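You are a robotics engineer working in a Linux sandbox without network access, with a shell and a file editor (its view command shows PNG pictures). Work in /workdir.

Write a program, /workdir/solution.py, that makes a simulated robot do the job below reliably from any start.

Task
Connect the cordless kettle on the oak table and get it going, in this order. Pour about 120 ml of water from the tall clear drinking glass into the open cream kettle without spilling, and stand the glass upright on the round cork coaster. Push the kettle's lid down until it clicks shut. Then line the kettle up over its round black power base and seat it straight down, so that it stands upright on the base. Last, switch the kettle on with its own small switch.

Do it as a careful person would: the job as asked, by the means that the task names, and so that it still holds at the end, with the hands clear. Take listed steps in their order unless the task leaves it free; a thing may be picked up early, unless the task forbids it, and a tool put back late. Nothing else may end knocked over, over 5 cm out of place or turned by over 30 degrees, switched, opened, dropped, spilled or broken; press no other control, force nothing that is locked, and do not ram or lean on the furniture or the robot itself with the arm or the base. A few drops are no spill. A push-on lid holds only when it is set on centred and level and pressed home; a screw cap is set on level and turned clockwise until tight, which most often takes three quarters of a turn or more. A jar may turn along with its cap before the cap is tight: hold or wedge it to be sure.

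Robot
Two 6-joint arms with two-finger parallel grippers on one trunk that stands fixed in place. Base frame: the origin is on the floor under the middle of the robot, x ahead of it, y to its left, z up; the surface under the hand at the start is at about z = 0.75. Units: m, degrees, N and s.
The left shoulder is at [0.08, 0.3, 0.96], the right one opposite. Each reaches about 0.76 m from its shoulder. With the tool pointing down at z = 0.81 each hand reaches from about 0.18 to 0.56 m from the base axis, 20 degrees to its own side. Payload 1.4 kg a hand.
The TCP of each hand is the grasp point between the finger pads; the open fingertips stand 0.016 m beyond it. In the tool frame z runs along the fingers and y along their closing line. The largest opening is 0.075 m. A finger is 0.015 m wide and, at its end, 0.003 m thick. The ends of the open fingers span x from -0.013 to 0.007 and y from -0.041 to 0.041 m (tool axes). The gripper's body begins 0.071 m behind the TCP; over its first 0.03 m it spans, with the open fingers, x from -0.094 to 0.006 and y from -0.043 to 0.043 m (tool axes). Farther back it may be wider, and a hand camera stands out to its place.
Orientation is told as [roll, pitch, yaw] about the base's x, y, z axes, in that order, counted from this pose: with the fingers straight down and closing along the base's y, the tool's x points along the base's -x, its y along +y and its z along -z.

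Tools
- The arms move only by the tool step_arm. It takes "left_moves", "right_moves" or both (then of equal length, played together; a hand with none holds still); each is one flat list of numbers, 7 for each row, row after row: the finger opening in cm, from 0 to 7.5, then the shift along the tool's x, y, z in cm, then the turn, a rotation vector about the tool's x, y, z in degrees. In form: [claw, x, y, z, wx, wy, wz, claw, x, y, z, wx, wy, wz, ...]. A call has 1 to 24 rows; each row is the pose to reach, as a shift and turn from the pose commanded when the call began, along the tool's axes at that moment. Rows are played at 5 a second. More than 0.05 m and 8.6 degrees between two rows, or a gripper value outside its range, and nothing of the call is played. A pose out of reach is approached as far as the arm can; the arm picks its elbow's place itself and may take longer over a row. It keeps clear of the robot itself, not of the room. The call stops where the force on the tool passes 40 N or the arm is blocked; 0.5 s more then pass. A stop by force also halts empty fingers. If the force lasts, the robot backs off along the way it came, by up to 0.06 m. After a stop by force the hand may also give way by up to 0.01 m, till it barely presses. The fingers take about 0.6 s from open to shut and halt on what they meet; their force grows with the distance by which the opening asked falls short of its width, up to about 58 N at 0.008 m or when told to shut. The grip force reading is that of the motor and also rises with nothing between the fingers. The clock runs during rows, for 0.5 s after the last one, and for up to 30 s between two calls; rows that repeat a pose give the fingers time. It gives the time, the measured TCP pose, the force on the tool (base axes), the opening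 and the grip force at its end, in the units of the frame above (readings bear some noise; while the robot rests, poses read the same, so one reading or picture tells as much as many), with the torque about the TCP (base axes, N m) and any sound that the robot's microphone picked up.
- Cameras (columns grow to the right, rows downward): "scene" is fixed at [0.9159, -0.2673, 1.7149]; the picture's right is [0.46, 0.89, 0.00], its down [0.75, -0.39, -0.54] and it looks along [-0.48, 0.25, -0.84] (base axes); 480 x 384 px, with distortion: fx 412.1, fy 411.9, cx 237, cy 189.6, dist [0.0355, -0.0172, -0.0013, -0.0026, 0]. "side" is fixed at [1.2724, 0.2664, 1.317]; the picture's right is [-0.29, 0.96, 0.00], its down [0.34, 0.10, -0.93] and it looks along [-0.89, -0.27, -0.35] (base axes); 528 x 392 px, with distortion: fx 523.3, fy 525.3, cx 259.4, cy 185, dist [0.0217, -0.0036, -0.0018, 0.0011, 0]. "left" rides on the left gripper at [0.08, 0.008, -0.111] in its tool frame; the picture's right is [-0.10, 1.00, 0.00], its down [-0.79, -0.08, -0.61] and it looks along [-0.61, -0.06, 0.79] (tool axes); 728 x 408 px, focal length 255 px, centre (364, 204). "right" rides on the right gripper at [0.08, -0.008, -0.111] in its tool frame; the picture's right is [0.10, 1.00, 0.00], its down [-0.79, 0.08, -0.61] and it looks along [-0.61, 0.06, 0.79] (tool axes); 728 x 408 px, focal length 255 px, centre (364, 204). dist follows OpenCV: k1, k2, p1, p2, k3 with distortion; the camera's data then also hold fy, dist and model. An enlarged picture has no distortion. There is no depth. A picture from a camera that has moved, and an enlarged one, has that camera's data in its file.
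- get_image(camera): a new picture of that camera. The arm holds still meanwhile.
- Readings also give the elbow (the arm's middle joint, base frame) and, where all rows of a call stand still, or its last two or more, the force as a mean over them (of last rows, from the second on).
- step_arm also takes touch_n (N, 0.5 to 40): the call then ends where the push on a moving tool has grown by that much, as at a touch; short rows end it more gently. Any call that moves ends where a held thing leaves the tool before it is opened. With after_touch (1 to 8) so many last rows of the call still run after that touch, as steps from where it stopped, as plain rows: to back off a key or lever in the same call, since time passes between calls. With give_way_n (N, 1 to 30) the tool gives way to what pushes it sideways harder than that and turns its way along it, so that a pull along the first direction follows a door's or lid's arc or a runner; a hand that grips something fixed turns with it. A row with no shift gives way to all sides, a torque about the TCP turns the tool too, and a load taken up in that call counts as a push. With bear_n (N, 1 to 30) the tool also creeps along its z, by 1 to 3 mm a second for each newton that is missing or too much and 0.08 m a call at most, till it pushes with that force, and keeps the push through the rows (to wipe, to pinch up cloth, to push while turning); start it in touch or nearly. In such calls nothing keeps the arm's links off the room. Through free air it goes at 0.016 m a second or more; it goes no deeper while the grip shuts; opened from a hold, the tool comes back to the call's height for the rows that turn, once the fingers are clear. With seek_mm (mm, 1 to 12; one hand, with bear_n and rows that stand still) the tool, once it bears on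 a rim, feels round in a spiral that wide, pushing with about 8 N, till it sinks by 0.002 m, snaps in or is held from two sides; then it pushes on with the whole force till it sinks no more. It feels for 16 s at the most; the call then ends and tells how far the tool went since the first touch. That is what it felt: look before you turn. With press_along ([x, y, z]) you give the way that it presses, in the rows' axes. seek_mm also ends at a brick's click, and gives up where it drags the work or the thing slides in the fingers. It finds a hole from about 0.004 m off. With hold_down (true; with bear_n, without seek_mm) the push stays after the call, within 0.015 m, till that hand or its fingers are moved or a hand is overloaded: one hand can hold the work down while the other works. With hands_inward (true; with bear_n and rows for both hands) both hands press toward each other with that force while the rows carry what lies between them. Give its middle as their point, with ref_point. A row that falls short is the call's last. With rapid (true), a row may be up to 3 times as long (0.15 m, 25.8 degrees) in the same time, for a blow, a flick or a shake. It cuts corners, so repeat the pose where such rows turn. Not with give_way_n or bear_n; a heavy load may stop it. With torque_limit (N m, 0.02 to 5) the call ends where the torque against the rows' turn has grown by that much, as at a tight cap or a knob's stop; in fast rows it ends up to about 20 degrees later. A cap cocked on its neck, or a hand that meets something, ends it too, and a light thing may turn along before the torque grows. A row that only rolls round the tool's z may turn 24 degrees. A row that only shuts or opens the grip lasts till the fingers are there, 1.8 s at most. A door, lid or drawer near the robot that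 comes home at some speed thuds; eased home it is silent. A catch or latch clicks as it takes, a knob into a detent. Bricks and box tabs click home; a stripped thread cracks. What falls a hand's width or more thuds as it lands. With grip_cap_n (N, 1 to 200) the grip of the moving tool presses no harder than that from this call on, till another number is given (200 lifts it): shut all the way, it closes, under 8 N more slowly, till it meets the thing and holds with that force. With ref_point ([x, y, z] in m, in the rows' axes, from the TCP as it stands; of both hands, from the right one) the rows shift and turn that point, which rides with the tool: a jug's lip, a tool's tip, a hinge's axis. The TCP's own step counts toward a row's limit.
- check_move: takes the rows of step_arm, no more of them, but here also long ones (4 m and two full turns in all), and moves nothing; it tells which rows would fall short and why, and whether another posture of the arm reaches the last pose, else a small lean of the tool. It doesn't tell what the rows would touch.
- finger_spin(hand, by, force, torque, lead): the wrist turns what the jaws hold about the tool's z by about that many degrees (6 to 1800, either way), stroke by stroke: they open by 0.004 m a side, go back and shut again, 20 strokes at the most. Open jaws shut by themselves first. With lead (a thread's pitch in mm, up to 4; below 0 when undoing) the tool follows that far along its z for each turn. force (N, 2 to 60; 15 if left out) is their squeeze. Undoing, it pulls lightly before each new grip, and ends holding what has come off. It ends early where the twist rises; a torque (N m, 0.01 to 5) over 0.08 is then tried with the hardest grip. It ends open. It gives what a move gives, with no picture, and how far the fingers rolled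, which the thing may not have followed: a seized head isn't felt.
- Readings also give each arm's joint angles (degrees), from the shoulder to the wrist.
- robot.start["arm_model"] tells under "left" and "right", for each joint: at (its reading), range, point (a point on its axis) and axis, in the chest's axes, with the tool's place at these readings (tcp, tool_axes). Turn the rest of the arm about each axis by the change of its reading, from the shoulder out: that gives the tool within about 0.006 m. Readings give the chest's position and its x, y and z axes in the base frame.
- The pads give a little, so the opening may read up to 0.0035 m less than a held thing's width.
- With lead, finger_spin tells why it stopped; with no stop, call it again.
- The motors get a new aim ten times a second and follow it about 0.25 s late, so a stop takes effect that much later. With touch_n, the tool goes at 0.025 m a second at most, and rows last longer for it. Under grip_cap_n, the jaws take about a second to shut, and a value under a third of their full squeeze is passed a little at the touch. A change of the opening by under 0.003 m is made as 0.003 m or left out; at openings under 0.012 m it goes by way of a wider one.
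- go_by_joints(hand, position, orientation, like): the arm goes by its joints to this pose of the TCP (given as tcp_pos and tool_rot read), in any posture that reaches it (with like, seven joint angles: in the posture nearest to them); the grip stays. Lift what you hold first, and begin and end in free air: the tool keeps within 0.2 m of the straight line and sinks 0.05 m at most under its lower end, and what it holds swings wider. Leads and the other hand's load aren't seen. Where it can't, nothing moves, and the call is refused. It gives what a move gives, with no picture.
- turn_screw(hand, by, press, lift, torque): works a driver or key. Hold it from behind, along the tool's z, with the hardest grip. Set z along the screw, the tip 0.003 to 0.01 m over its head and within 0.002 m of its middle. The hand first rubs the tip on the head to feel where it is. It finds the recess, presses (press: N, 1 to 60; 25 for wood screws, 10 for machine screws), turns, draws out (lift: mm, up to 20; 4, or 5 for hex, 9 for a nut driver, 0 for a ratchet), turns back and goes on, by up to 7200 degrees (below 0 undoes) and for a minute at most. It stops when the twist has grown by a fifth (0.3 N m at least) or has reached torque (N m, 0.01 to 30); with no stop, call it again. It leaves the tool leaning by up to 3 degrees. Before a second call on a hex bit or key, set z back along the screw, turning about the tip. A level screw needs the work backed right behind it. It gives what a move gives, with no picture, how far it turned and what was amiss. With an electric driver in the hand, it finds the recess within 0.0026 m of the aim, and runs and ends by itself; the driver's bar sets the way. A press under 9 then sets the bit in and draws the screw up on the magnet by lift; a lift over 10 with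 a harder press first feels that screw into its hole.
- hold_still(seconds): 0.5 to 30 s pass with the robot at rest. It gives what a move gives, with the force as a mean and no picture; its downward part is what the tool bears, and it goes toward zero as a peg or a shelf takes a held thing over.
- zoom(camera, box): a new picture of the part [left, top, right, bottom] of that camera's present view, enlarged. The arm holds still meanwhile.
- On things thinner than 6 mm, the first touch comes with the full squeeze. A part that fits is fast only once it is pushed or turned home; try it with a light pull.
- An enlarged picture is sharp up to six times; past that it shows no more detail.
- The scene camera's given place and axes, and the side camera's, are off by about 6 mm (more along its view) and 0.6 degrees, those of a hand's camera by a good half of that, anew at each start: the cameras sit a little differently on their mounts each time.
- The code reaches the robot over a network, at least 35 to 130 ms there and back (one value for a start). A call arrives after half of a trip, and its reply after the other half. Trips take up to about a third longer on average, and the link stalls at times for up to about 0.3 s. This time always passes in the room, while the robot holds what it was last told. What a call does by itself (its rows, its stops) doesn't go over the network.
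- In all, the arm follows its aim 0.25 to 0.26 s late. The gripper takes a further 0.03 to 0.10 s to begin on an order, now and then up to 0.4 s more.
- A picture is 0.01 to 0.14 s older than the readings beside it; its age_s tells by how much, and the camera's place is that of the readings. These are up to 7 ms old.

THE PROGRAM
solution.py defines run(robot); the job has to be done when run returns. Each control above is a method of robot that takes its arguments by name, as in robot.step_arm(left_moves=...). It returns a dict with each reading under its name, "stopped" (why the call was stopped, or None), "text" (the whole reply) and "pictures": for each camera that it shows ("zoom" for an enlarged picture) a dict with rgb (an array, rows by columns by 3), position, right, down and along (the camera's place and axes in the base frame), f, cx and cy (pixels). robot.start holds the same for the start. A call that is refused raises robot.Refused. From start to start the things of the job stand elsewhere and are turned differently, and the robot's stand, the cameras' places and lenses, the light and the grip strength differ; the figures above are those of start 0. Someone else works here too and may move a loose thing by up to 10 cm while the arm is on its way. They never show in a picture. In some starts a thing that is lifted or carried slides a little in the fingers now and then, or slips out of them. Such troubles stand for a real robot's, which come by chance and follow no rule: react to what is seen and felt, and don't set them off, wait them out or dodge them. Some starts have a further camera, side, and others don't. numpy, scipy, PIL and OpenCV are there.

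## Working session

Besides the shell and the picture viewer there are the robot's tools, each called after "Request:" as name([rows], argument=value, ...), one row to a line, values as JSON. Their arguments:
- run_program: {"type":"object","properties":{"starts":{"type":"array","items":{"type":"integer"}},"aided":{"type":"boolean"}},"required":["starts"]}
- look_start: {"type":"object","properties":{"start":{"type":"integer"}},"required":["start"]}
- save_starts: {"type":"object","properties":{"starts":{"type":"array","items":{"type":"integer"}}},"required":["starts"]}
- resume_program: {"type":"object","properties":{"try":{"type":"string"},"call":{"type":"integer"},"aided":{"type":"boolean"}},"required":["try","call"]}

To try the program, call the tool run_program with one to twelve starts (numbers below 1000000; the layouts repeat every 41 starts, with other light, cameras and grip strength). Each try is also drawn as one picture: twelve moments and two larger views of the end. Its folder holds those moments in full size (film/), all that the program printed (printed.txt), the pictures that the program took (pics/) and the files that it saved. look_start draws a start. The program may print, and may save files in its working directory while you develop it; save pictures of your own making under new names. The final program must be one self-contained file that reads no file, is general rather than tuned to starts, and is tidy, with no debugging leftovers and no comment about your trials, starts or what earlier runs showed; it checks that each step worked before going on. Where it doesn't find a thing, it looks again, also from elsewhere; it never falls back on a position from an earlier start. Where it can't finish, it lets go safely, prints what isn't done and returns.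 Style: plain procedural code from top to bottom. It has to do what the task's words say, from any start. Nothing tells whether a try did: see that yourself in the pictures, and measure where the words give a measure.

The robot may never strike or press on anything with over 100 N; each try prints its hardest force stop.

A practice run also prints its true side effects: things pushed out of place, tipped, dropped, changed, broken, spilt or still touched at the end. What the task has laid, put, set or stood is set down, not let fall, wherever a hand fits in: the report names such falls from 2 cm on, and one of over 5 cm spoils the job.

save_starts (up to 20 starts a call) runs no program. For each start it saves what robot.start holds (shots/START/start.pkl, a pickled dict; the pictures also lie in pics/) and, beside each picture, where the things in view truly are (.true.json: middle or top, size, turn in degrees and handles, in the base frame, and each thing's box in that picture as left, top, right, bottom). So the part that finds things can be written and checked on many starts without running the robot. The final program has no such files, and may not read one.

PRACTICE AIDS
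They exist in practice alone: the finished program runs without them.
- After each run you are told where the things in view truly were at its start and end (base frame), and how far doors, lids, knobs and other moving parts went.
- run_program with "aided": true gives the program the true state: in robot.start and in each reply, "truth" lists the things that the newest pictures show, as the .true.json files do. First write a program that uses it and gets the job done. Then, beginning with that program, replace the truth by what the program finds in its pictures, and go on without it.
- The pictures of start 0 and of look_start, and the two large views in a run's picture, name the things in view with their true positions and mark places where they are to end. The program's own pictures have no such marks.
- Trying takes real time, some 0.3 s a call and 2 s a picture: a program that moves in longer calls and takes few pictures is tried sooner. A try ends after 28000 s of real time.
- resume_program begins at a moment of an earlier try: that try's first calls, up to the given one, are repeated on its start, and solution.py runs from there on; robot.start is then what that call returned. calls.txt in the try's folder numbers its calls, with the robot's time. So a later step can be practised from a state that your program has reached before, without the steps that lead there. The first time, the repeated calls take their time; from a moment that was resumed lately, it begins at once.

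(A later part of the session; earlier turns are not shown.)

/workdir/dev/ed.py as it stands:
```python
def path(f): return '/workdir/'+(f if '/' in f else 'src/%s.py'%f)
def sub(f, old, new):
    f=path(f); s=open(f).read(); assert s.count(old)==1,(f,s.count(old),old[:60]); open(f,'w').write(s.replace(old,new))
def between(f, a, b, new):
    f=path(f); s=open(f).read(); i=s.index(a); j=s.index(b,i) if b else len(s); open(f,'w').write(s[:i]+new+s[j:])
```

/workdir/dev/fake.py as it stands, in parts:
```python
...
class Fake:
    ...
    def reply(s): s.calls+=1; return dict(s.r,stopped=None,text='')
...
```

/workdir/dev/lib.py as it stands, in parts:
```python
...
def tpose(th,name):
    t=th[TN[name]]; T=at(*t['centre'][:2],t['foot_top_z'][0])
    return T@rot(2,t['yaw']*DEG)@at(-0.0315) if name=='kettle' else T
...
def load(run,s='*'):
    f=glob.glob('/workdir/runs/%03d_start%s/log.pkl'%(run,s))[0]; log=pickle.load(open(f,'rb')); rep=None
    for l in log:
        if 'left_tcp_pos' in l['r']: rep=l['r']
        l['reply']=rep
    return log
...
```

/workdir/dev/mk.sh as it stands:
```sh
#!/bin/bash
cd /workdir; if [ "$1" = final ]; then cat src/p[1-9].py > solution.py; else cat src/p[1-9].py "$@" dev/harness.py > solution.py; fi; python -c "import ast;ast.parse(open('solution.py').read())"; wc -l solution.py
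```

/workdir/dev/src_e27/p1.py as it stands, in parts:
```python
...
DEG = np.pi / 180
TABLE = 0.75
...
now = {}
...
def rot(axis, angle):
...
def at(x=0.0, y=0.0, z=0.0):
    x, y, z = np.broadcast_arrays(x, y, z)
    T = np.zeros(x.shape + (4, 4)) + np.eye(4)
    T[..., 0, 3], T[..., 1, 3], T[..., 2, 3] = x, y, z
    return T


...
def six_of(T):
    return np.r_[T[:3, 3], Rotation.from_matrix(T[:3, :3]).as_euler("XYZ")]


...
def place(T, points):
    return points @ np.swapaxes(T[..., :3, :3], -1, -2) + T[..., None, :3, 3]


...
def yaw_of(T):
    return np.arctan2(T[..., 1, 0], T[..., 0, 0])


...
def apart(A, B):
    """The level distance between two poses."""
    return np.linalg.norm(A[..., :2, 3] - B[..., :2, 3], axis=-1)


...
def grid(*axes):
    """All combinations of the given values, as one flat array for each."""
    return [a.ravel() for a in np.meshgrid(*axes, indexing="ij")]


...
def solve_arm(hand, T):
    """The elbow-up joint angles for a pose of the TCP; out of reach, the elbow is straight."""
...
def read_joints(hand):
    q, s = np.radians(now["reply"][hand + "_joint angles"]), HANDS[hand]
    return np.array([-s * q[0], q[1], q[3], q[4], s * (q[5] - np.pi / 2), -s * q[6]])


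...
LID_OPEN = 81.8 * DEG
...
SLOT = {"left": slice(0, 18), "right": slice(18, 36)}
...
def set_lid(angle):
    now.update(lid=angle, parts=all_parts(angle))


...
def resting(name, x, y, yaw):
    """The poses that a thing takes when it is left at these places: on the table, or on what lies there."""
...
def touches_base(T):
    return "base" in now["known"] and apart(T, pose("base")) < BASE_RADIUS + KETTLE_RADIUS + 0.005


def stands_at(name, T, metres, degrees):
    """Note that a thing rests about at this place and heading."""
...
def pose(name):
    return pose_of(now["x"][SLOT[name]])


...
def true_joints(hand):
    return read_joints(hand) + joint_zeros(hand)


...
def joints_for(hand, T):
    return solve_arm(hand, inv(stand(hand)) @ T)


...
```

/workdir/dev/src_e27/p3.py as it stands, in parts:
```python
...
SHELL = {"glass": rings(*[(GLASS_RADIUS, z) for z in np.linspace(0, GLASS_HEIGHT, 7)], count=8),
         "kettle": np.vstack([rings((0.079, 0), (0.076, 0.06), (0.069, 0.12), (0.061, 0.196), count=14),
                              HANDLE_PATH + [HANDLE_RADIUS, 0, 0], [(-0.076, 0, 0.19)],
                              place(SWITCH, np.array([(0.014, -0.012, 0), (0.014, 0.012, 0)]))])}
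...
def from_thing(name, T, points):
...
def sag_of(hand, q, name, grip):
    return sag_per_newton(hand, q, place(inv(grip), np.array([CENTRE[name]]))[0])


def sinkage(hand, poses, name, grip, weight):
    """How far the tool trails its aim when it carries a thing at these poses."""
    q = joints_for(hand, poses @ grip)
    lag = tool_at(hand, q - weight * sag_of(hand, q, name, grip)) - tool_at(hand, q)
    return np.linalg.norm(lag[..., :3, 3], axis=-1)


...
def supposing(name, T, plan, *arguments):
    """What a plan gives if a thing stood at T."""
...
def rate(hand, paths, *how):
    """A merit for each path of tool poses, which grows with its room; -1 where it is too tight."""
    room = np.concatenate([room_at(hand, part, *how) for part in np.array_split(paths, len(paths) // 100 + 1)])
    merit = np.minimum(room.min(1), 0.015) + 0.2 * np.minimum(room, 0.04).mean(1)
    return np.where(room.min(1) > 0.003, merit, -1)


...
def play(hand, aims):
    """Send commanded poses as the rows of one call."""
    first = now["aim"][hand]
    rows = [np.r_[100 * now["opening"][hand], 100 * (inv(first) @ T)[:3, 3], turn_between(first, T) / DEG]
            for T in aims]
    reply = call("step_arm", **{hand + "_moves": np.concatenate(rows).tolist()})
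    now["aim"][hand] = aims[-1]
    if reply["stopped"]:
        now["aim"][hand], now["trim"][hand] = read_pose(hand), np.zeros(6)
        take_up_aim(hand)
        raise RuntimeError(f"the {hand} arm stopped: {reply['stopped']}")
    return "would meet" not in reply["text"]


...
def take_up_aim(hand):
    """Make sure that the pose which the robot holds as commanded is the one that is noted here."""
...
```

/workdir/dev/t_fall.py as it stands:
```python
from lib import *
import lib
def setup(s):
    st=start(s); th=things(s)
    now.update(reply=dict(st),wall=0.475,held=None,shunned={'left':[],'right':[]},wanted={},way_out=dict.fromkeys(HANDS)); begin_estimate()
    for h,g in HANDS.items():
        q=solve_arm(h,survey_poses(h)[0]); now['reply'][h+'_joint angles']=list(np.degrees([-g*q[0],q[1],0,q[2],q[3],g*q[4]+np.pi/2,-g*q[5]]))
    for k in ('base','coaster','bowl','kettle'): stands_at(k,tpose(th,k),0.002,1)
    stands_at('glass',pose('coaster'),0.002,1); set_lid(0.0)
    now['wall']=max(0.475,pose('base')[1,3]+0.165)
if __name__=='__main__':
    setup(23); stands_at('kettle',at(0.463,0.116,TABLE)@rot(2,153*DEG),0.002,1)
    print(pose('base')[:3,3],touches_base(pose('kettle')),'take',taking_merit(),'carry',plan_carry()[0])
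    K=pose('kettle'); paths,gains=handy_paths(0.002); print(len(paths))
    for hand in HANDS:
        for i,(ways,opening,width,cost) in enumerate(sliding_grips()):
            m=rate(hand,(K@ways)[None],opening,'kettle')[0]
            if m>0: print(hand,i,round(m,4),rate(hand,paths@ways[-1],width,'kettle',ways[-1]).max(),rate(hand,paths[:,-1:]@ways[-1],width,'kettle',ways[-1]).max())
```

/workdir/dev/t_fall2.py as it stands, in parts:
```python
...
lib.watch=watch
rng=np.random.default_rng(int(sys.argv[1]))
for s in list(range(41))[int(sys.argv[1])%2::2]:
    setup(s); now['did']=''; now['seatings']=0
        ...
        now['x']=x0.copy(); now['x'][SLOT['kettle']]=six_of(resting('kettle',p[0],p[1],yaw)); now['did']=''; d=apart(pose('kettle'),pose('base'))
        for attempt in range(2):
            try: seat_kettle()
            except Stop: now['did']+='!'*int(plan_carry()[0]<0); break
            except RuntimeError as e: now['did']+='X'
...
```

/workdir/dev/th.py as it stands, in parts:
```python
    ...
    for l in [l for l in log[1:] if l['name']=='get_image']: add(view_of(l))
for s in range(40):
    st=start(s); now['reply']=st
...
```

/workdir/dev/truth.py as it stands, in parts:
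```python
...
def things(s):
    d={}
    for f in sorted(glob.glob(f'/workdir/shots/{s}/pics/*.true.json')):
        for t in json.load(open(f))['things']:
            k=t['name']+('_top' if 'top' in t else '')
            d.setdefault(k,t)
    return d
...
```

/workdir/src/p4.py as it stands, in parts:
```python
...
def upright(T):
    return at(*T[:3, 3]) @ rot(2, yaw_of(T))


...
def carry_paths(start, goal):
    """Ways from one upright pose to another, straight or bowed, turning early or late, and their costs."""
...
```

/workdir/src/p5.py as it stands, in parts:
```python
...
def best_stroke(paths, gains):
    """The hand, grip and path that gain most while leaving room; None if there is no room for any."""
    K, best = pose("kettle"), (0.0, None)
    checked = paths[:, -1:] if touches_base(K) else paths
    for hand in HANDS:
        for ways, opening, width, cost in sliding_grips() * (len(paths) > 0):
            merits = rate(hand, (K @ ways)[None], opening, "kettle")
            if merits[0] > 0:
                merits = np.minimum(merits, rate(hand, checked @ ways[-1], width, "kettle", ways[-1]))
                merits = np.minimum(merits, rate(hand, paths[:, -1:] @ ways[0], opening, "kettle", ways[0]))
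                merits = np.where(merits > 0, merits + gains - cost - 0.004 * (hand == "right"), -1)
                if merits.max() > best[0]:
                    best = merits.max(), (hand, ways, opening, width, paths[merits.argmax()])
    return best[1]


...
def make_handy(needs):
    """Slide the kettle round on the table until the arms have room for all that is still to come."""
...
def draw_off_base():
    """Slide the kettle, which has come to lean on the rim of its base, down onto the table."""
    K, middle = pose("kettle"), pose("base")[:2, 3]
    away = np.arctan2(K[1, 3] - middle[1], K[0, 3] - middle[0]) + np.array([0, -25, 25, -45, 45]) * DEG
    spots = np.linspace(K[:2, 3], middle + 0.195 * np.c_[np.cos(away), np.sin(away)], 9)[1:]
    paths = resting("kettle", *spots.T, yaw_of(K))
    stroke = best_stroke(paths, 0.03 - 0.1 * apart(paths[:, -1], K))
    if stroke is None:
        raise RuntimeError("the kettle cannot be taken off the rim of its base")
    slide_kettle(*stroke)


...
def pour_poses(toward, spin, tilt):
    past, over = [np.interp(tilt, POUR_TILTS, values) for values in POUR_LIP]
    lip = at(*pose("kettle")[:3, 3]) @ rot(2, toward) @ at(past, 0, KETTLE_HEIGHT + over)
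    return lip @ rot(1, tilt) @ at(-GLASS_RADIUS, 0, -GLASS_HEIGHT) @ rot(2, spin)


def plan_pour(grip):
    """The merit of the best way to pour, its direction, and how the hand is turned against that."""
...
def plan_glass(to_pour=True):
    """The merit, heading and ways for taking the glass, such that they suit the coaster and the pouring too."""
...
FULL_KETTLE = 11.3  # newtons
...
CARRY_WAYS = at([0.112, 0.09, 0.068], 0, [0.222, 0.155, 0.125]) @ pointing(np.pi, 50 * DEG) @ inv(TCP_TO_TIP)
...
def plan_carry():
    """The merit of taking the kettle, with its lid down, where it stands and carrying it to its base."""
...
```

```bash
cd /workdir/dev; grep -n "sinkage" e*.py | cut -c1-220 | head -20; grep -h "lag [0-9]*mm" ../runs/0[34]*/trace.txt | grep "W 11" | sed -E 's/.*lag ([0-9]+)mm.*/\1/' | sort -n | awk '{a[NR]=$1} END {print NR, a[int(NR*0.5)], a[int(NR*0.9)], a[int(NR*0.99)], a[NR]}'; grep -h "blocked" ../runs/*/trace.txt ../runs/*/printed.txt | cut -c1-200 | sort | uniq -c | sort -rn | head; grep -l "blocked" ../runs/*/printed.txt | tr '\n' ' '
```

```text
e13.py:4:    return min(merit, carrying, taking, 2 * (0.084 - sinkage("left", paths[0, 0], "kettle", grip, FULL_KETTLE))), seat''')
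e18.py:99:    return min(merit, 2 * (0.084 - sinkage("left", paths[0, 0], "kettle", grip, FULL_KETTLE))), seat
313 64 79 90 105
      3 Trouble with seating the kettle on its base: the left arm stopped: stopped in row 13 (left hand): the arm was blocked; the commanded pose is now the measured one.
      2 Trouble with seating the kettle on its base: the left arm stopped: stopped in row 14 (left hand): the arm was blocked; the commanded pose is now the measured one.
      1 {} rows 8 dt 2.7 dp [ -5.8   1.7 -85.1] dq [ 0.   2.1  1.8 12.2  0.4  0.6] [0.4, -0.7, -1.4] stopped in row 8 (right hand): the arm was blocked; the commanded pose is now the measured one
      1 {'touch_n': 40} rows 8 dt 4.3 dp [ -7.5   0.7 -84.1] dq [ 0.   1.6  2.  12.7  0.2  0.3] [0.3, 0.2, -2.0] stopped in row 8 (right hand): the arm was blocked; the commanded pose is now the measured one
      1 {'torque_limit': 5} rows 8 dt 2.7 dp [ -6.2   0.4 -85.4] dq [-0.1  2.   1.7 12.3  0.2  0.3] [0.9, 0.5, -1.2] stopped in row 8 (right hand): the arm was blocked; the commanded pose is now the measured 
      1 {'rapid': True} rows 8 dt 2.7 dp [ -7.2   1.  -86. ] dq [ 0.   1.9  2.  12.5  0.2  0.5] [0.3, 1.6, -2.3] stopped in row 8 (right hand): the arm was blocked; the commanded pose is now the measured one
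      1 {'grip_cap_n': 200} rows 8 dt 2.7 dp [ -6.6   0.5 -84.1] dq [ 0.   1.8  1.8 12.5  0.2  0. ] [-0.2, -0.4, -1.5] stopped in row 8 (right hand): the arm was blocked; the commanded pose is now the measure
      1 {'give_way_n': 30} rows 8 dt 2.7 dp [ -6.    0.4 -85.1] dq [ 0.   2.1  1.8 12.2  0.1  0.2] [1.0, 0.6, -1.4] stopped in row 8 (right hand): the arm was blocked; the commanded pose is now the measured o
      1 {'bear_n': 1} rows 8 dt 2.8 dp [ -3.9   0.3 -83.3] dq [-0.1  2.3  1.  12.8  0.2  0.2] [0.5, -0.3, -1.4] stopped in row 8 (right hand): the arm was blocked; the commanded pose is now the measured one
      1 wiggle rows 6 dt 2.2 dp [  -6.9   -0.1 -103.7] dq [-0.1  3.5  2.8 11.8  0.4  0.3] [1.3, 0.4, -2.2] stopped in row 6 (right hand): the arm was blocked; the commanded pose is now the measured one
../runs/005_start0/printed.txt ../runs/007_start0/printed.txt ../runs/008_start0/printed.txt ../runs/009_start0/printed.txt ../runs/018_start0/printed.txt ../runs/022_start26/printed.txt 
```

```bash
cd /workdir/dev; python - <<'EOF'
s=open('t_fall2.py').read()
s=s.replace("now['did']+='!'*int(plan_carry()[0]<0); break","now['did']+=why(); break").replace("rng=np.random","""def why():
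    m,seat=plan_carry(); grip=CARRY_WAYS[-1]
    if m>=0: return ''
    paths=carry_paths(at(z=0.045)@upright(pose('kettle')),at(z=0.024)@seat)[0]
    return '!%.0f%s'%(1000*sinkage('left',paths[0,0],'kettle',grip,FULL_KETTLE),'p'*int(rate('left',paths@grip,0.02,'kettle',grip,FULL_KETTLE).max()<0))
rng=np.random""").replace('range(41)','range(40)').replace("%-3s","%-5s")
open('t_fall2.py','w').write(s)
EOF
export OMP_NUM_THREADS=1 OPENBLAS_NUM_THREADS=1; time (python t_fall2.py 0 > ../v/f1.txt 2>&1 & python t_fall2.py 1 > ../v/f2.txt 2>&1; wait); cat ../v/f1.txt ../v/f2.txt | grep -oE "[0-9]+:[lr]*![0-9]+p?" | sort -n | tr '\n' ' '; grep -n -B3 -A3 "blocked" ../runs/022_start26/trace.txt | cut -c1-200 | head -30
```

```text
37:!93 38:!86 50:!95 58:!86 58:!88 58:!96 61:!100 62:!84 62:!95 65:!98 67:!95 68:!101 68:!97 72:!90 73:!85 74:!94 76:!87 76:!91 77:!87 78:!89 81:!89 81:!90 81:!99 84:!89 86:!93 87:!94 88:!85 88:!89 91:!90 91:!93 92:!87 93:!86 93:!90 94:!85 94:!88 97:!94 100:!86 102:!86 102:!90 104:!93 104:!94 107:!87 108:!94 110:!92 112:!94 112:!95 112:!97 115:!86 116:!90 117:!93 122:!87 125:!90 126:!92 126:!98 127:!92 128:!86 129:!97 130:!92 130:!92 130:!93 132:!95 133:!90 135:!86 136:!88 136:!89 138:!85 139:!92 142:!101 142:!85 142:!89 143:!92 143:!93 145:!89 147:!101 147:!88 148:!91 149:!89 152:!98 155:!86 155:!92 155:!93 157:!95 158:!95 159:!89 159:!93 160:!93 161:!85 161:!97 162:!92 165:!85 165:!94 166:!92 167:!100 167:!94 169:!86 169:!93 169:!98 170:!98 172:!94 67-#111 166s observe kettle 1mm le:0.15 est [ 0.456 -0.1    0.75 ] y109 t0.0 | true err [-6. -2.] foot 0.750 y109 t0.0 age 0
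68-#111 166s learn_trim 2mm [-0.3  0.9 -0.3 -0.6  0.  -0.2]
69-#115 172s grasp left kettle grip [ 76.   2. 134.] down 52.3 roll -1.5 w 0.0202
70:#116 172s !! stopped in row 13 (left hand): the arm was blocked; the commanded pose is now the measured one []
71:#117 176s carry RAISED RuntimeError('the left arm stopped: stopped in row 13 (left hand): the arm was blocked; the commanded pose is now the measured one') 
72-#118 178s carry W 11.3 lag 101mm est [ 0.457 -0.096  0.78 ] y110 t0.4 | true err [-4.  1.] foot 0.770 y110 t2.0 age 0
73-#119 183s carry W 0.0 lag 5mm est [ 0.451 -0.094  0.75 ] y109 t0.9 | true err [-9.  3.] foot 0.750 y110 t0.0 age 0
74-#122 187s let_go 
--
84-#145 212s observe kettle 1mm le:0.14 est [ 0.455 -0.099  0.75 ] y110 t0.0 | true err [-6. -2.] foot 0.750 y110 t0.0 age 0
85-#145 212s learn_trim 5mm [-0.1  1.  -0.4 -0.1  0.2  0.1]
86-#149 218s grasp left kettle grip [ 77.   2. 134.] down 52.5 roll -1.6 w 0.0202
87:#150 218s !! stopped in row 13 (left hand): the arm was blocked; the commanded pose is now the measured one []
88:#151 223s carry RAISED RuntimeError('the left arm stopped: stopped in row 13 (left hand): the arm was blocked; the commanded pose is now the measured one') 
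89:#152 223s !! stopped in row 4 (left hand): the arm was blocked; the commanded pose is now the measured one []
90:#153 226s carry RAISED RuntimeError('the left arm stopped: stopped in row 4 (left hand): the arm was blocked; the commanded pose is now the measured one') 
91-#154 230s carry W 0.0 lag 4mm est [ 0.45  -0.09   0.751] y111 t1.3 | true err [-7.  3.] foot 0.750 y112 t0.0 age 0
92-#157 235s let_go 
93-#168 243s find kettle True si:-0.00 le:0.08 ri:0.36 ri:0.37 sc:0.25 sc:0.24 si:-0.00 si:-0.00 est [ 0.452 -0.092  0.75 ] y112 t0.0 | true err [-6. -2.] foot 0.750 y112 t0.0 age 0
--
102-#180 282s observe kettle 0mm le:0.13 est [ 0.452 -0.091  0.75 ] y112 t0.0 | true err [-6. -1.] foot 0.750 y112 t0.0 age 0
103-#180 282s learn_trim 6mm [-0.   0.9 -0.6 -0.2 -0.  -0.3]
104-#184 287s grasp left kettle grip [ 76.   2. 135.] down 52.5 roll -1.7 w 0.0202
105:#185 287s !! stopped in row 14 (left hand): the arm was blocked; the commanded pose is now the measured one []
106:#186 292s carry RAISED RuntimeError('the left arm stopped: stopped in row 14 (left hand): the arm was blocked; the commanded pose is now the measured one') 
107:#187 292s !! stopped in row 4 (left hand): the arm was blocked; the commanded pose is now the measured one []
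108:#188 295s carry RAISED RuntimeError('the left arm stopped: stopped in row 4 (left hand): the arm was blocked; the commanded pose is now the measured one') 
109-#189 300s carry W 0.0 lag 6mm est [ 0.448 -0.082  0.75 ] y113 t1.1 | true err [-8.  4.] foot 0.750 y114 t0.0 age 0
110-#192 304s let_go 
111-#203 312s find kettle True le:0.08 ri:0.36 ri:0.36 sc:0.25 sc:0.24 si:0.02 si:0.03 est [ 0.45  -0.085  0.75 ] y114 t0.0 | true err [-7. -1.] foot 0.750 y114 t0.0 age 0
real	2m59.940s
user	5m25.730s
sys	0m13.677s
```

```bash
cd /workdir/dev; cat > t_blk.py <<'EOF'
from t_fall import *
import glob,pickle
setup(26); grip=CARRY_WAYS[-1]
def show(T):
    q=joints_for('left',T@grip); print('pred sinkage %.0f'%(1000*sinkage('left',T,'kettle',grip,FULL_KETTLE)),(FULL_KETTLE*sag_of('left',q,'kettle',grip)/DEG).round(1))
show(at(0.456,-0.1,TABLE+0.045)@rot(2,109*DEG)); show(at(0.45,-0.085,TABLE+0.045)@rot(2,114*DEG))
show(at(0.463,0.116,TABLE+0.045)@rot(2,153*DEG)); show(at(0.485,0.05,TABLE+0.045)@rot(2,95*DEG)); show(at(0.5,0.2,TABLE+0.055)@rot(2,170*DEG));show(at(0.55,0.2,TABLE+0.055)@rot(2,180*DEG))
rows=[]
for f in sorted(glob.glob('../runs/0[2-4]*/log.pkl')):
    if not any(x in f for x in ('022_start26','/031','/032','/041','/042','/043','/044','/034','/030')): continue
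    log=pickle.load(open(f,'rb'))
    for i,l in enumerate(log[:-1]):
        if l['name']!='step_arm' or 'left_moves' not in l['kw']: continue
        r=l['r']; first=l['aim']['left']; row=np.reshape(l['kw']['left_moves'],(-1,7))[-1]
        T=first@at(*row[1:4]/100); T[:3,:3]=first[:3,:3]@Rotation.from_rotvec(row[4:]*DEG).as_matrix()
        now['reply']=r; lag=np.linalg.norm(T[:3,3]-r['left_tcp_pos']); dq=(solve_arm('left',T)-read_joints('left'))/DEG
        if lag>0.084: rows.append((lag,f[8:-8],i,dq.round(1),bool(r['stopped'])))
for r in sorted(rows,key=lambda r:r[0]): print('%.0f'%(1000*r[0]),*r[1:])
EOF
python t_blk.py | cut -c1-120
```

```text
pred sinkage 97 [ 0.   4.3  3.3 10.3  4.3 -0. ]
pred sinkage 98 [ 0.   4.2  3.3 10.8  3.6  0. ]
pred sinkage 96 [ 0.   3.3  3.5 12.2  0.5 -0. ]
pred sinkage 65 [ 0.   3.6  2.5  4.1  8.4 -0. ]
pred sinkage 96 [ 0.   3.4  3.5 12.2 -0.5  0. ]
pred sinkage 98 [ 0.   3.8  3.4 11.8 -2.   0. ]
84 031_start1 168 [-0.2 -4.  -3.2 -9.8  3.7 -0.5] False
85 032_start35 211 [-0.2 -5.1 -3.7 -5.2 -6.3 -0.2] False
85 031_start15 340 [-0.1 -4.5 -3.8 -5.5 -6.6 -0. ] False
85 031_start33 182 [ -0.1  -3.5  -3.3 -10.6   2.7  -0.5] False
86 032_start22 173 [  0.2  -4.8  -2.3 -10.9   3.1   0.1] False
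86 031_start35 374 [-0.1 -4.9 -4.1 -5.1 -6.7 -0.1] False
88 030_start4 110 [ -0.4  -3.6  -2.8 -11.5   0.4  -0.3] False
88 031_start5 184 [-0.2 -3.2 -4.  -8.9  5.5 -0.4] False
88 030_start28 72 [ -0.2  -4.2  -2.5 -11.2  -1.2  -0.5] False
90 032_start38 219 [ 0.3 -3.9 -4.2 -9.8  2.6  0.2] False
92 030_start4 162 [ 0.1 -4.  -4.2 -9.2  2.   0.1] False
94 031_start5 216 [ 0.2 -5.1 -3.7 -8.   4.5  0.2] False
95 031_start8 158 [ -0.3  -2.7  -4.4 -11.    3.   -0.5] False
97 022_start26 222 [-0.1 -4.6 -3.6 -8.6 -3.9  0.1] False
98 031_start10 147 [ -0.1  -3.5  -4.5 -10.6   3.5  -0.5] False
101 022_start26 118 [-0.1 -4.4 -4.4 -8.3 -4.8  0.1] False
101 031_start12 136 [ -0.4  -4.3  -3.4 -12.2   0.4  -0.4] False
101 031_start8 192 [ 0.5 -4.6 -4.6 -9.5  2.   0.3] False
105 031_start12 181 [  0.1  -4.6  -4.4 -10.5   1.   -0. ] False
124 022_start26 152 [ -0.4  -5.4  -4.5 -12.5  -5.9  -0.1] True
124 022_start26 256 [ -0.2  -5.5  -4.8 -11.9  -4.9   0.1] True
124 022_start26 150 [ -0.2  -6.   -4.5 -11.4  -5.3  -0.1] True
124 022_start26 187 [ -0.5  -5.5  -4.9 -11.6  -5.5   0. ] True
124 022_start26 116 [ -0.3  -6.   -4.4 -11.9  -5.9  -0. ] True
126 022_start26 254 [ -0.3  -6.2  -4.7 -11.5  -4.6   0. ] True
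126 022_start26 220 [ -0.3  -6.4  -4.5 -11.6  -4.9  -0.1] True
127 022_start26 185 [ -0.2  -6.1  -5.  -11.2  -5.3  -0.3] True
```

```bash
cd /workdir/dev; cat > e29.py <<'EOF'
from ed import *
sub('p5','''    checked = paths[:, -1:] if touches_base(K) else paths
''','''    # If the kettle's foot or switch lies on the base, only the path's end can be clear of that.
    base = at(z=-1.0 * (from_thing("base", pose("base"), place(K, SHELL["kettle"])).min() < 0.008)) @ pose("base")
''')
sub('p5','''                merits = np.minimum(merits, rate(hand, checked @ ways[-1], width, "kettle", ways[-1]))
                merits = np.minimum(merits, rate(hand, paths[:, -1:] @ ways[0], opening, "kettle", ways[0]))
''','''                sliding = supposing("base", base, rate, hand, paths @ ways[-1], width, "kettle", ways[-1])
                leaving = rate(hand, paths[:, -1:] @ ways[0], opening, "kettle", ways[0])
                merits = np.minimum(merits, np.minimum(sliding, leaving))
''')
sub('p5','''    away = np.arctan2(K[1, 3] - middle[1], K[0, 3] - middle[0]) + np.array([0, -25, 25, -45, 45]) * DEG
    spots = np.linspace(K[:2, 3], middle + 0.195 * np.c_[np.cos(away), np.sin(away)], 9)[1:]
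''','''    aside, far = grid(np.array([0, -25, 25, -45, 45]) * DEG, [0.195, 0.235])
    away = np.arctan2(K[1, 3] - middle[1], K[0, 3] - middle[0]) + aside
    spots = np.linspace(K[:2, 3], middle + np.c_[far * np.cos(away), far * np.sin(away)], 9)[1:]
''')
sub('p3','''    if reply["stopped"]:
''','''    if reply["stopped"]:
        now["shunned"][hand] += [true_joints(hand)] * ("blocked" in reply["stopped"])
''')
EOF
python e29.py; sed -i "s/        for attempt in range(2):/        if len(sys.argv)>2 and touches_base(pose('kettle')) and why() and int(why()[1:].strip('p'))>92: now['shunned']['left']=[joints_for('left',at(z=0.02)@pose('kettle')@CARRY_WAYS[-1])]\n        else: now['shunned']['left']=[]\n        for attempt in range(2):/" t_fall2.py; export OMP_NUM_THREADS=1 OPENBLAS_NUM_THREADS=1; time (python t_fall2.py 0 s > ../v/f1.txt 2>&1 & python t_fall2.py 1 s > ../v/f2.txt 2>&1; wait); cat ../v/f1.txt ../v/f2.txt | cut -c1-200
```

```text
 0  291:l     249:-     228:l     203:l     157:-     103:-      76:!91    56:-    
 2  172:-     155:!86   158:ll    117:ll     86:-      88:-      70:-      48:-    
 4  296:-     240:l     223:-     166:-     143:ll    127:!92   102:!90    62:-    
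 6  198:l     174:l     139:!92   112:-      93:!90    77:-      47:-      25:-    
 8  254:l     210:-     196:l     152:ll    110:!92    92:-      65:ll     52:-    
10  212:-     180:l     159:!89   112:-     125:-      81:lll    52:-      58:!88  
12  252:-     206:-     216:l     166:!92   143:!92   112:ll     63:lll    44:-    
14  286:l     269:l     249:l     209:-     149:!89   140:-      77:!87    76:-    
16  274:l     236:-     212:l     162:!92   133:-      84:-      92:!87    56:-    
18  230:-     224:l     208:l     165:-     145:-      97:XX(0.508,0.205,177)  73:!85    46:-    
20  228:l     210:-     184:l     142:!85   122:!87    94:-      85:-      38:!86  
22  204:-     169:ll    125:!90   104:ll    114:-      78:-      70:-      37:-    
24  268:-     269:l     233:l     180:l     161:!85   107:-      96:-      63:-    
26  219:-     187:l     160:ll    155:ll    104:-      86:ll     67:lrl    43:-    
28  254:l     243:l     193:-     163:-     130:!92   118:-      71:-      56:-    
30  338:l     310:l     267:l     228:l     181:-     144:-     100:!86    71:-    
32  181:l     196:l     142:!89   129:-     125:-      87:lll    78:-      35:-    
34  235:l     226:l     209:l     159:ll    135:!86    81:!90    75:-      59:-    
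36  341:l     317:-     253:-     219:l     183:l     165:-     112:ll     63:-    
38  336:l     303:l     256:l     195:l     169:-     128:!86   116:!90    49:-    
 1  228:l     179:l     163:-     142:-     116:-      91:-      97:-      34:-    
 3  325:-     327:-     282:l     226:-     191:-     155:!92    91:-      76:-    
 5  251:-     197:l     165:ll    145:!89   142:ll     91:XX(0.571,0.194,139)  68:ll     37:l    
 7  230:l     199:l     182:-     135:-     136:!89    90:-      70:-      54:-    
 9  212:l     185:l     170:ll    142:-     126:lll    73:-      58:lll    35:-    
11  215:l     178:-     148:!91   127:-     115:!86    84:-      81:-      28:-    
13  156:-     165:-     147:lll   132:lll    94:!88    50:lll    61:lll    45:-    
15  265:-     230:l     202:l     175:l     130:!92   102:!86    72:!90    56:-    
17  230:-     173:l     167:ll    126:!92   107:!87    76:!87    58:!86    27:-    
19  218:-     234:-     192:-     181:-     147:!88    93:!86    78:!89    30:-    
21  210:l     177:l     157:ll    136:-     110:-      91:!90    62:lll    42:-    
23  255:-     192:-     196:l     152:-     136:!88   119:-      60:-      37:-    
25  273:-     256:l     184:l     194:-     133:!90    94:!85    92:-      44:-    
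27  210:-     180:-     175:-     155:-     105:-      81:!89    75:-      27:-    
29  238:l     223:l     169:ll    161:ll    129:ll    110:-      62:!84    33:-    
31  254:l     197:l     167:ll    165:!85   134:-     112:lll    74:ll     36:-    
33  266:l     224:l     219:-     172:ll    169:!86    84:!89    93:-      42:-    
35  215:l     172:-     138:!85   104:XX(0.472,0.147,147)  88:!85    88:!89    56:-      33:-    
37  205:l     199:-     174:l     130:ll    108:XX(0.516,0.178,174)  79:-      68:ll     38:-    
39  267:-     253:l     203:l     185:l     175:l     114:-      96:-      51:-    
real	4m13.774s
user	7m49.009s
sys	0m21.338s
```

```bash
cd /workdir; cat dev/x_drop.py; echo; cat dev/x_drop2.py; grep -n "robot.start\|arm_model" src/*.py; sed -n 176,190p runs/051_start775169/calls.txt | tr '\n' ';'; sed -n 295,303p src/p1.py
```

```text
# dev only: skip the pouring, and open the fingers part way through the first carry of the kettle
STEPS = STEPS[2:]
real_carry = carry
DONE = []
def carry(poses, weights=None, step=0.03, angle=6 * DEG):
    if step == 0.045 and not DONE:
        DONE.append(1)
        want = [0.15, 0.125, 0.10, 0.075, 0.04, 0.135][int(abs(now["robot"].start["truth"][0]["centre"][0]) * 1e4 + now["robot"].start["left_tcp_pos"][0] * 1e4) % 6]
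        poses = np.asarray(poses); fine = np.concatenate([line(a, b, 0.004) for a, b in zip(poses, poses[1:])])
        k = np.argmax(apart(fine, pose("base")) < want)
        real_carry(fine[:k + 1], weights, step, angle)
        print("dev: dropping at", want)
        set_opening("left", 0.045); call("hold_still", seconds=1.0); set_opening("left", 0.0)
        now["aim"]["left"], now["trim"]["left"] = read_pose("left"), np.zeros(6); take_up_aim("left")
        raise RuntimeError("dev drop")
    return real_carry(poses, weights, step, angle)



# dev only: skip the pouring, open the fingers near the base with the kettle already turned, and always draw it off
STEPS = STEPS[2:]
real_carry = carry
DONE = []
def carry(poses, weights=None, step=0.03, angle=6 * DEG):
    if step == 0.045 and not DONE:
        DONE.append(1)
        want = [0.085, 0.11, 0.095, 0.08, 0.13, 0.1][int(abs(now["robot"].start["truth"][0]["centre"][0]) * 1e4 + now["robot"].start["left_tcp_pos"][0] * 1e4) % 6]
        poses = np.asarray(poses); fine = np.concatenate([line(a, b, 0.004) for a, b in zip(poses, poses[1:])])
        k = np.argmax(apart(fine, pose("base")) < want)
        real_carry(fine[:k + 1], weights, step, angle)
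        print("dev: dropping at", want)
        set_opening("left", 0.045); call("hold_still", seconds=1.0); set_opening("left", 0.0)
        now["aim"]["left"], now["trim"]["left"] = read_pose("left"), np.zeros(6); take_up_aim("left")
        raise RuntimeError("dev drop")
    return real_carry(poses, weights, step, angle)
real_seat = seat_kettle
def seat2():
    if len(DONE) == 1 and touches_base(pose("kettle")):
        DONE.append(2); print("dev: lean %.0f, taking %.3f" % (tilt_of(pose("kettle")) / DEG, taking_merit())); draw_off_base()
    real_seat()
STEPS[1] = (STEPS[1][0], seat2)
src/p5.py:617:    now.update(robot=robot, reply=robot.start, clicks=0, wall=0.475, wanted={}, held=None)
src/p5.py:622:    now["whole"] = {camera: make_view(camera, picture) for camera, picture in robot.start["pictures"].items()}
176 214.8 s zoom;177 214.9 s zoom;178 215.0 s zoom;179 220.5 s step_arm;180 221.3 s go_by_joints;181 222.4 s step_arm;182 223.8 s step_arm;183 225.9 s step_arm;184 228.0 s step_arm;185 230.8 s step_arm;186 232.0 s step_arm;187 233.2 s step_arm;188 233.3 s get_image;189 233.5 s get_image;190 233.6 s zoom;def begin_estimate():
    now.update(x=np.zeros(SIZE), P=np.eye(SIZE) * 1e-12, known=set(), shaken=None)
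    set_lid(LID_OPEN)
    for hand in HANDS:
        forget(hand, 0, np.r_[np.array([1.2, 1.2, 1.2, 3, 3, 3]) * DEG, spread(0.007, 0.7), spread(0.003, 0.35)])
    for camera in ("scene", "side"):
        forget(camera, 0, spread([0.006, 0.006, 0.012], 0.5))
```

```bash
cd /workdir; cat > dev/x_resume.py <<'EOF'

# dev only: go on from the seating step in a resumed try
STEPS = STEPS[3:]
_begin = begin
def rise(hand): take_up_aim(hand)
def begin(robot):
    pictures = {}
    for c in ("scene", "side", "left", "right"):
        try: pictures[c] = robot.get_image(camera=c)["pictures"][c]
        except robot.Refused: pass
    robot.start = dict(robot.start, pictures=pictures)
    _begin(robot); set_lid(0.0)
EOF
dev/mk.sh dev/x_resume.py
```

```text
2086 solution.py
```

Request:
resume_program(try="051_start775169", call=187, aided=true)

```text
start 775169: the program ran to its end; ended at 341 s after 93 calls; force stops 0; side effects: none; picture: runs/052_start775169/film.png
truly, at the start (base frame, m): tall glass middle [0.343, -0.23, 0.838], turned 93.0 degrees; kettle middle [0.48, 0.021, 0.848], turned 90.0 degrees; coaster middle [0.54, -0.182, 0.753], turned -24.0 degrees; kettle lid middle [0.479, 0.043, 1.006], turned to 81.8 degrees (shut 0.0, open 82.0); kettle base top [0.486, 0.306, 0.767], turned 180.0 degrees; kettle switch middle [0.577, 0.045, 0.772], turned to 0.0 degrees (shut 0.0, open 14.0); sugar bowl lid middle [0.38, -0.36, 0.826], turned 90.0 degrees; sugar bowl middle [0.38, -0.36, 0.782], turned 90.0 degrees; kettle base cord middle [0.371, 0.384, 0.785]; kettle base middle [0.486, 0.306, 0.761], turned 180.0 degrees; kettle plug middle [0.37, 0.508, 0.89], turned 0.0 degrees; upholstery button middle [0.625, -0.39, 0.758],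 turned 90.0 degrees; iron plug middle [0.62, 0.508, 0.89], turned 0.0 degrees; water jug middle [0.4, -0.6, 0.855], turned 120.0 degrees; upholstery button middle [0.62, -0.5, 0.758], turned 90.0 degrees; upholstery button middle [0.67, -0.45, 0.758], turned 90.0 degrees
truly, at the end (base frame, m): tall glass middle [0.537, -0.186, 0.844], turned 84.0 degrees; kettle middle [0.468, 0.28, 0.864], turned -124.0 degrees; coaster middle [0.54, -0.182, 0.753], turned -24.0 degrees; kettle lid middle [0.484, 0.303, 0.965], turned to -0.0 degrees (shut 0.0, open 82.0); kettle base top [0.486, 0.306, 0.767], turned 179.0 degrees; kettle switch middle [0.376, 0.314, 0.779], turned to 14.0 degrees (shut 0.0, open 14.0); sugar bowl lid middle [0.38, -0.36, 0.826], turned 90.0 degrees; kettle plug middle [0.37, 0.508, 0.89], turned 0.0 degrees; kettle base cord middle [0.371, 0.384, 0.785]; sugar bowl middle [0.38, -0.36, 0.782], turned 90.0 degrees; kettle base middle [0.486, 0.306, 0.761], turned 179.0 degrees; water jug middle [0.4, -0.6, 0.855], turned 120.0 degrees
truly, parts that move: kettle lid turns from 0 (shut) to 82 (open) degrees: 81.8 at the start, -0 to 81.8 on the way, -0 at the end; kettle switch turns from 0 (shut) to 14 (open) degrees: 0 at the start, 0 to 14 on the way, 14 at the end; iron heat dial turns from 0 (shut) to 270 (open) degrees: 0 at the start, 0 to 0 on the way, 0 at the end
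All steps are done.
calls 93 sim 341.3 real 647 cpu 31 MB 275
```

```bash
cd /workdir/dev; cat > t_fall3.py <<'EOF'
from t_fall import *
def slide_kettle(hand,ways,opening,width,path):
    now['x']=now['x'].copy(); now['x'][SLOT['kettle']]=six_of(resting('kettle',*path[-1][:2,3],yaw_of(path[-1]))); now['did']+=hand[0]
lib.slide_kettle=slide_kettle
rng=np.random.default_rng(int(sys.argv[1]))
for s in list(range(40))[int(sys.argv[1])%2::2]:
    setup(s); now.update(did='',seatings=0,poured_by=(None,None)); set_lid(LID_OPEN); th=things(s)
    stands_at('glass',tpose(th,'glass'),0.002,1)
    try: make_handy([plan_glass,plan_lid,plan_carry])
    except RuntimeError: print(s,'no start'); continue
    m,heading,ways,show=plan_glass(); G=pose('glass'); P=pour_poses(*plan_pour(ways[-1])[1:],0.0); C=pose('coaster'); x0=now['x'].copy(); out=''
    for A,B,t,topour in ((G,show,0.5,1),(G,show,1,1),(show,P,0.5,1),(show,P,1,1),(show,C,0.0,0),(show,C,0.35,0),(show,C,0.7,0)):
        p=A[:2,3]+t*(B-A)[:2,3]+rng.normal(0,0.008,2); now['x']=x0.copy(); now['did']=''; stands_at('glass',at(*p,TABLE),0.002,1)
        try:
            if topour: make_handy([plan_glass,plan_lid,plan_carry])
            elif len(sys.argv)>2: make_handy([lambda: plan_glass(False)])
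            if plan_glass(bool(topour))[0]<0: raise RuntimeError()
        except RuntimeError: now['did']+='X(%.3f,%.3f d%.0f)'%(*p,1000*apart(pose('glass'),pose('kettle')))
        out+=' %-4s'%(now['did'] or '-')
    print('%2d'%s,out,flush=True)
EOF
export OMP_NUM_THREADS=1 OPENBLAS_NUM_THREADS=1; time (timeout 570 python t_fall3.py 0 > ../v/f1.txt 2>&1 & timeout 570 python t_fall3.py 1 > ../v/f2.txt 2>&1; wait); cat ../v/f1.txt ../v/f2.txt | cut -c1-200
```

```text
 0  -    -    -    -    -    -    -   
 2  -    -    -    -    -    -    -   
 4  -    -    -    -    -    -    -   
 6  -    -    -    -    -    -    -   
 8  -    -    -    -    -    -    -   
10  -    -    -    -    -    -    -   
12  -    -    -    -    -    -    -   
14  -    -    -    -    -    -    -   
16  -    -    -    -    -    -    -   
18  -    -    -    -    -    -    -   
20  -    -    -    -    -    -    -   
22  -    -    -    -    -    -    -   
24  -    -    l    -    -    -    -   
26  -    -    -    -    -    -    -   
28  -    -    -    -    -    -    -   
30  -    -    -    -    -    -    -   
32  -    -    -    -    -    -    -   
34  -    -    -    -    -    -    -   
36  -    -    -    l    -    -    -   
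38  -    -    -    -    -    -    -   
 1  -    -    -    -    -    -    -   
 3  -    -    -    -    -    -    -   
 5  -    -    -    -    -    -    -   
 7  -    -    -    -    -    -    -   
 9  -    -    -    -    -    -    -   
11  -    -    -    -    -    -    -   
13  -    -    -    -    -    -    -   
15  -    -    -    -    -    -    -   
17  -    -    -    -    -    -    -   
19  -    -    -    -    -    -    -   
21  -    -    -    -    -    -    -   
23  -    -    -    -    -    -    -   
25  -    -    -    -    -    -    -   
27  -    -    -    -    -    -    -   
29  -    -    -    -    -    -    -   
31  -    -    -    -    -    -    -   
33  -    -    -    -    -    -    -   
35  -    -    -    -    -    -    -   
37  -    -    -    -    -    -    -   
39  -    -    -    X(0.550,-0.014 d99) -    -    -   
real	5m59.829s
user	11m28.427s
sys	0m16.408s
```

```bash
cd /workdir; sed 's/want = \[0.15, 0.125, 0.10, 0.075, 0.04, 0.135\]/want = [0.175, 0.185, 0.195, 0.205, 0.18, 0.19]/' dev/x_drop.py > dev/x_drop3.py; dev/mk.sh dev/x_drop3.py
```

```text
2092 solution.py
```

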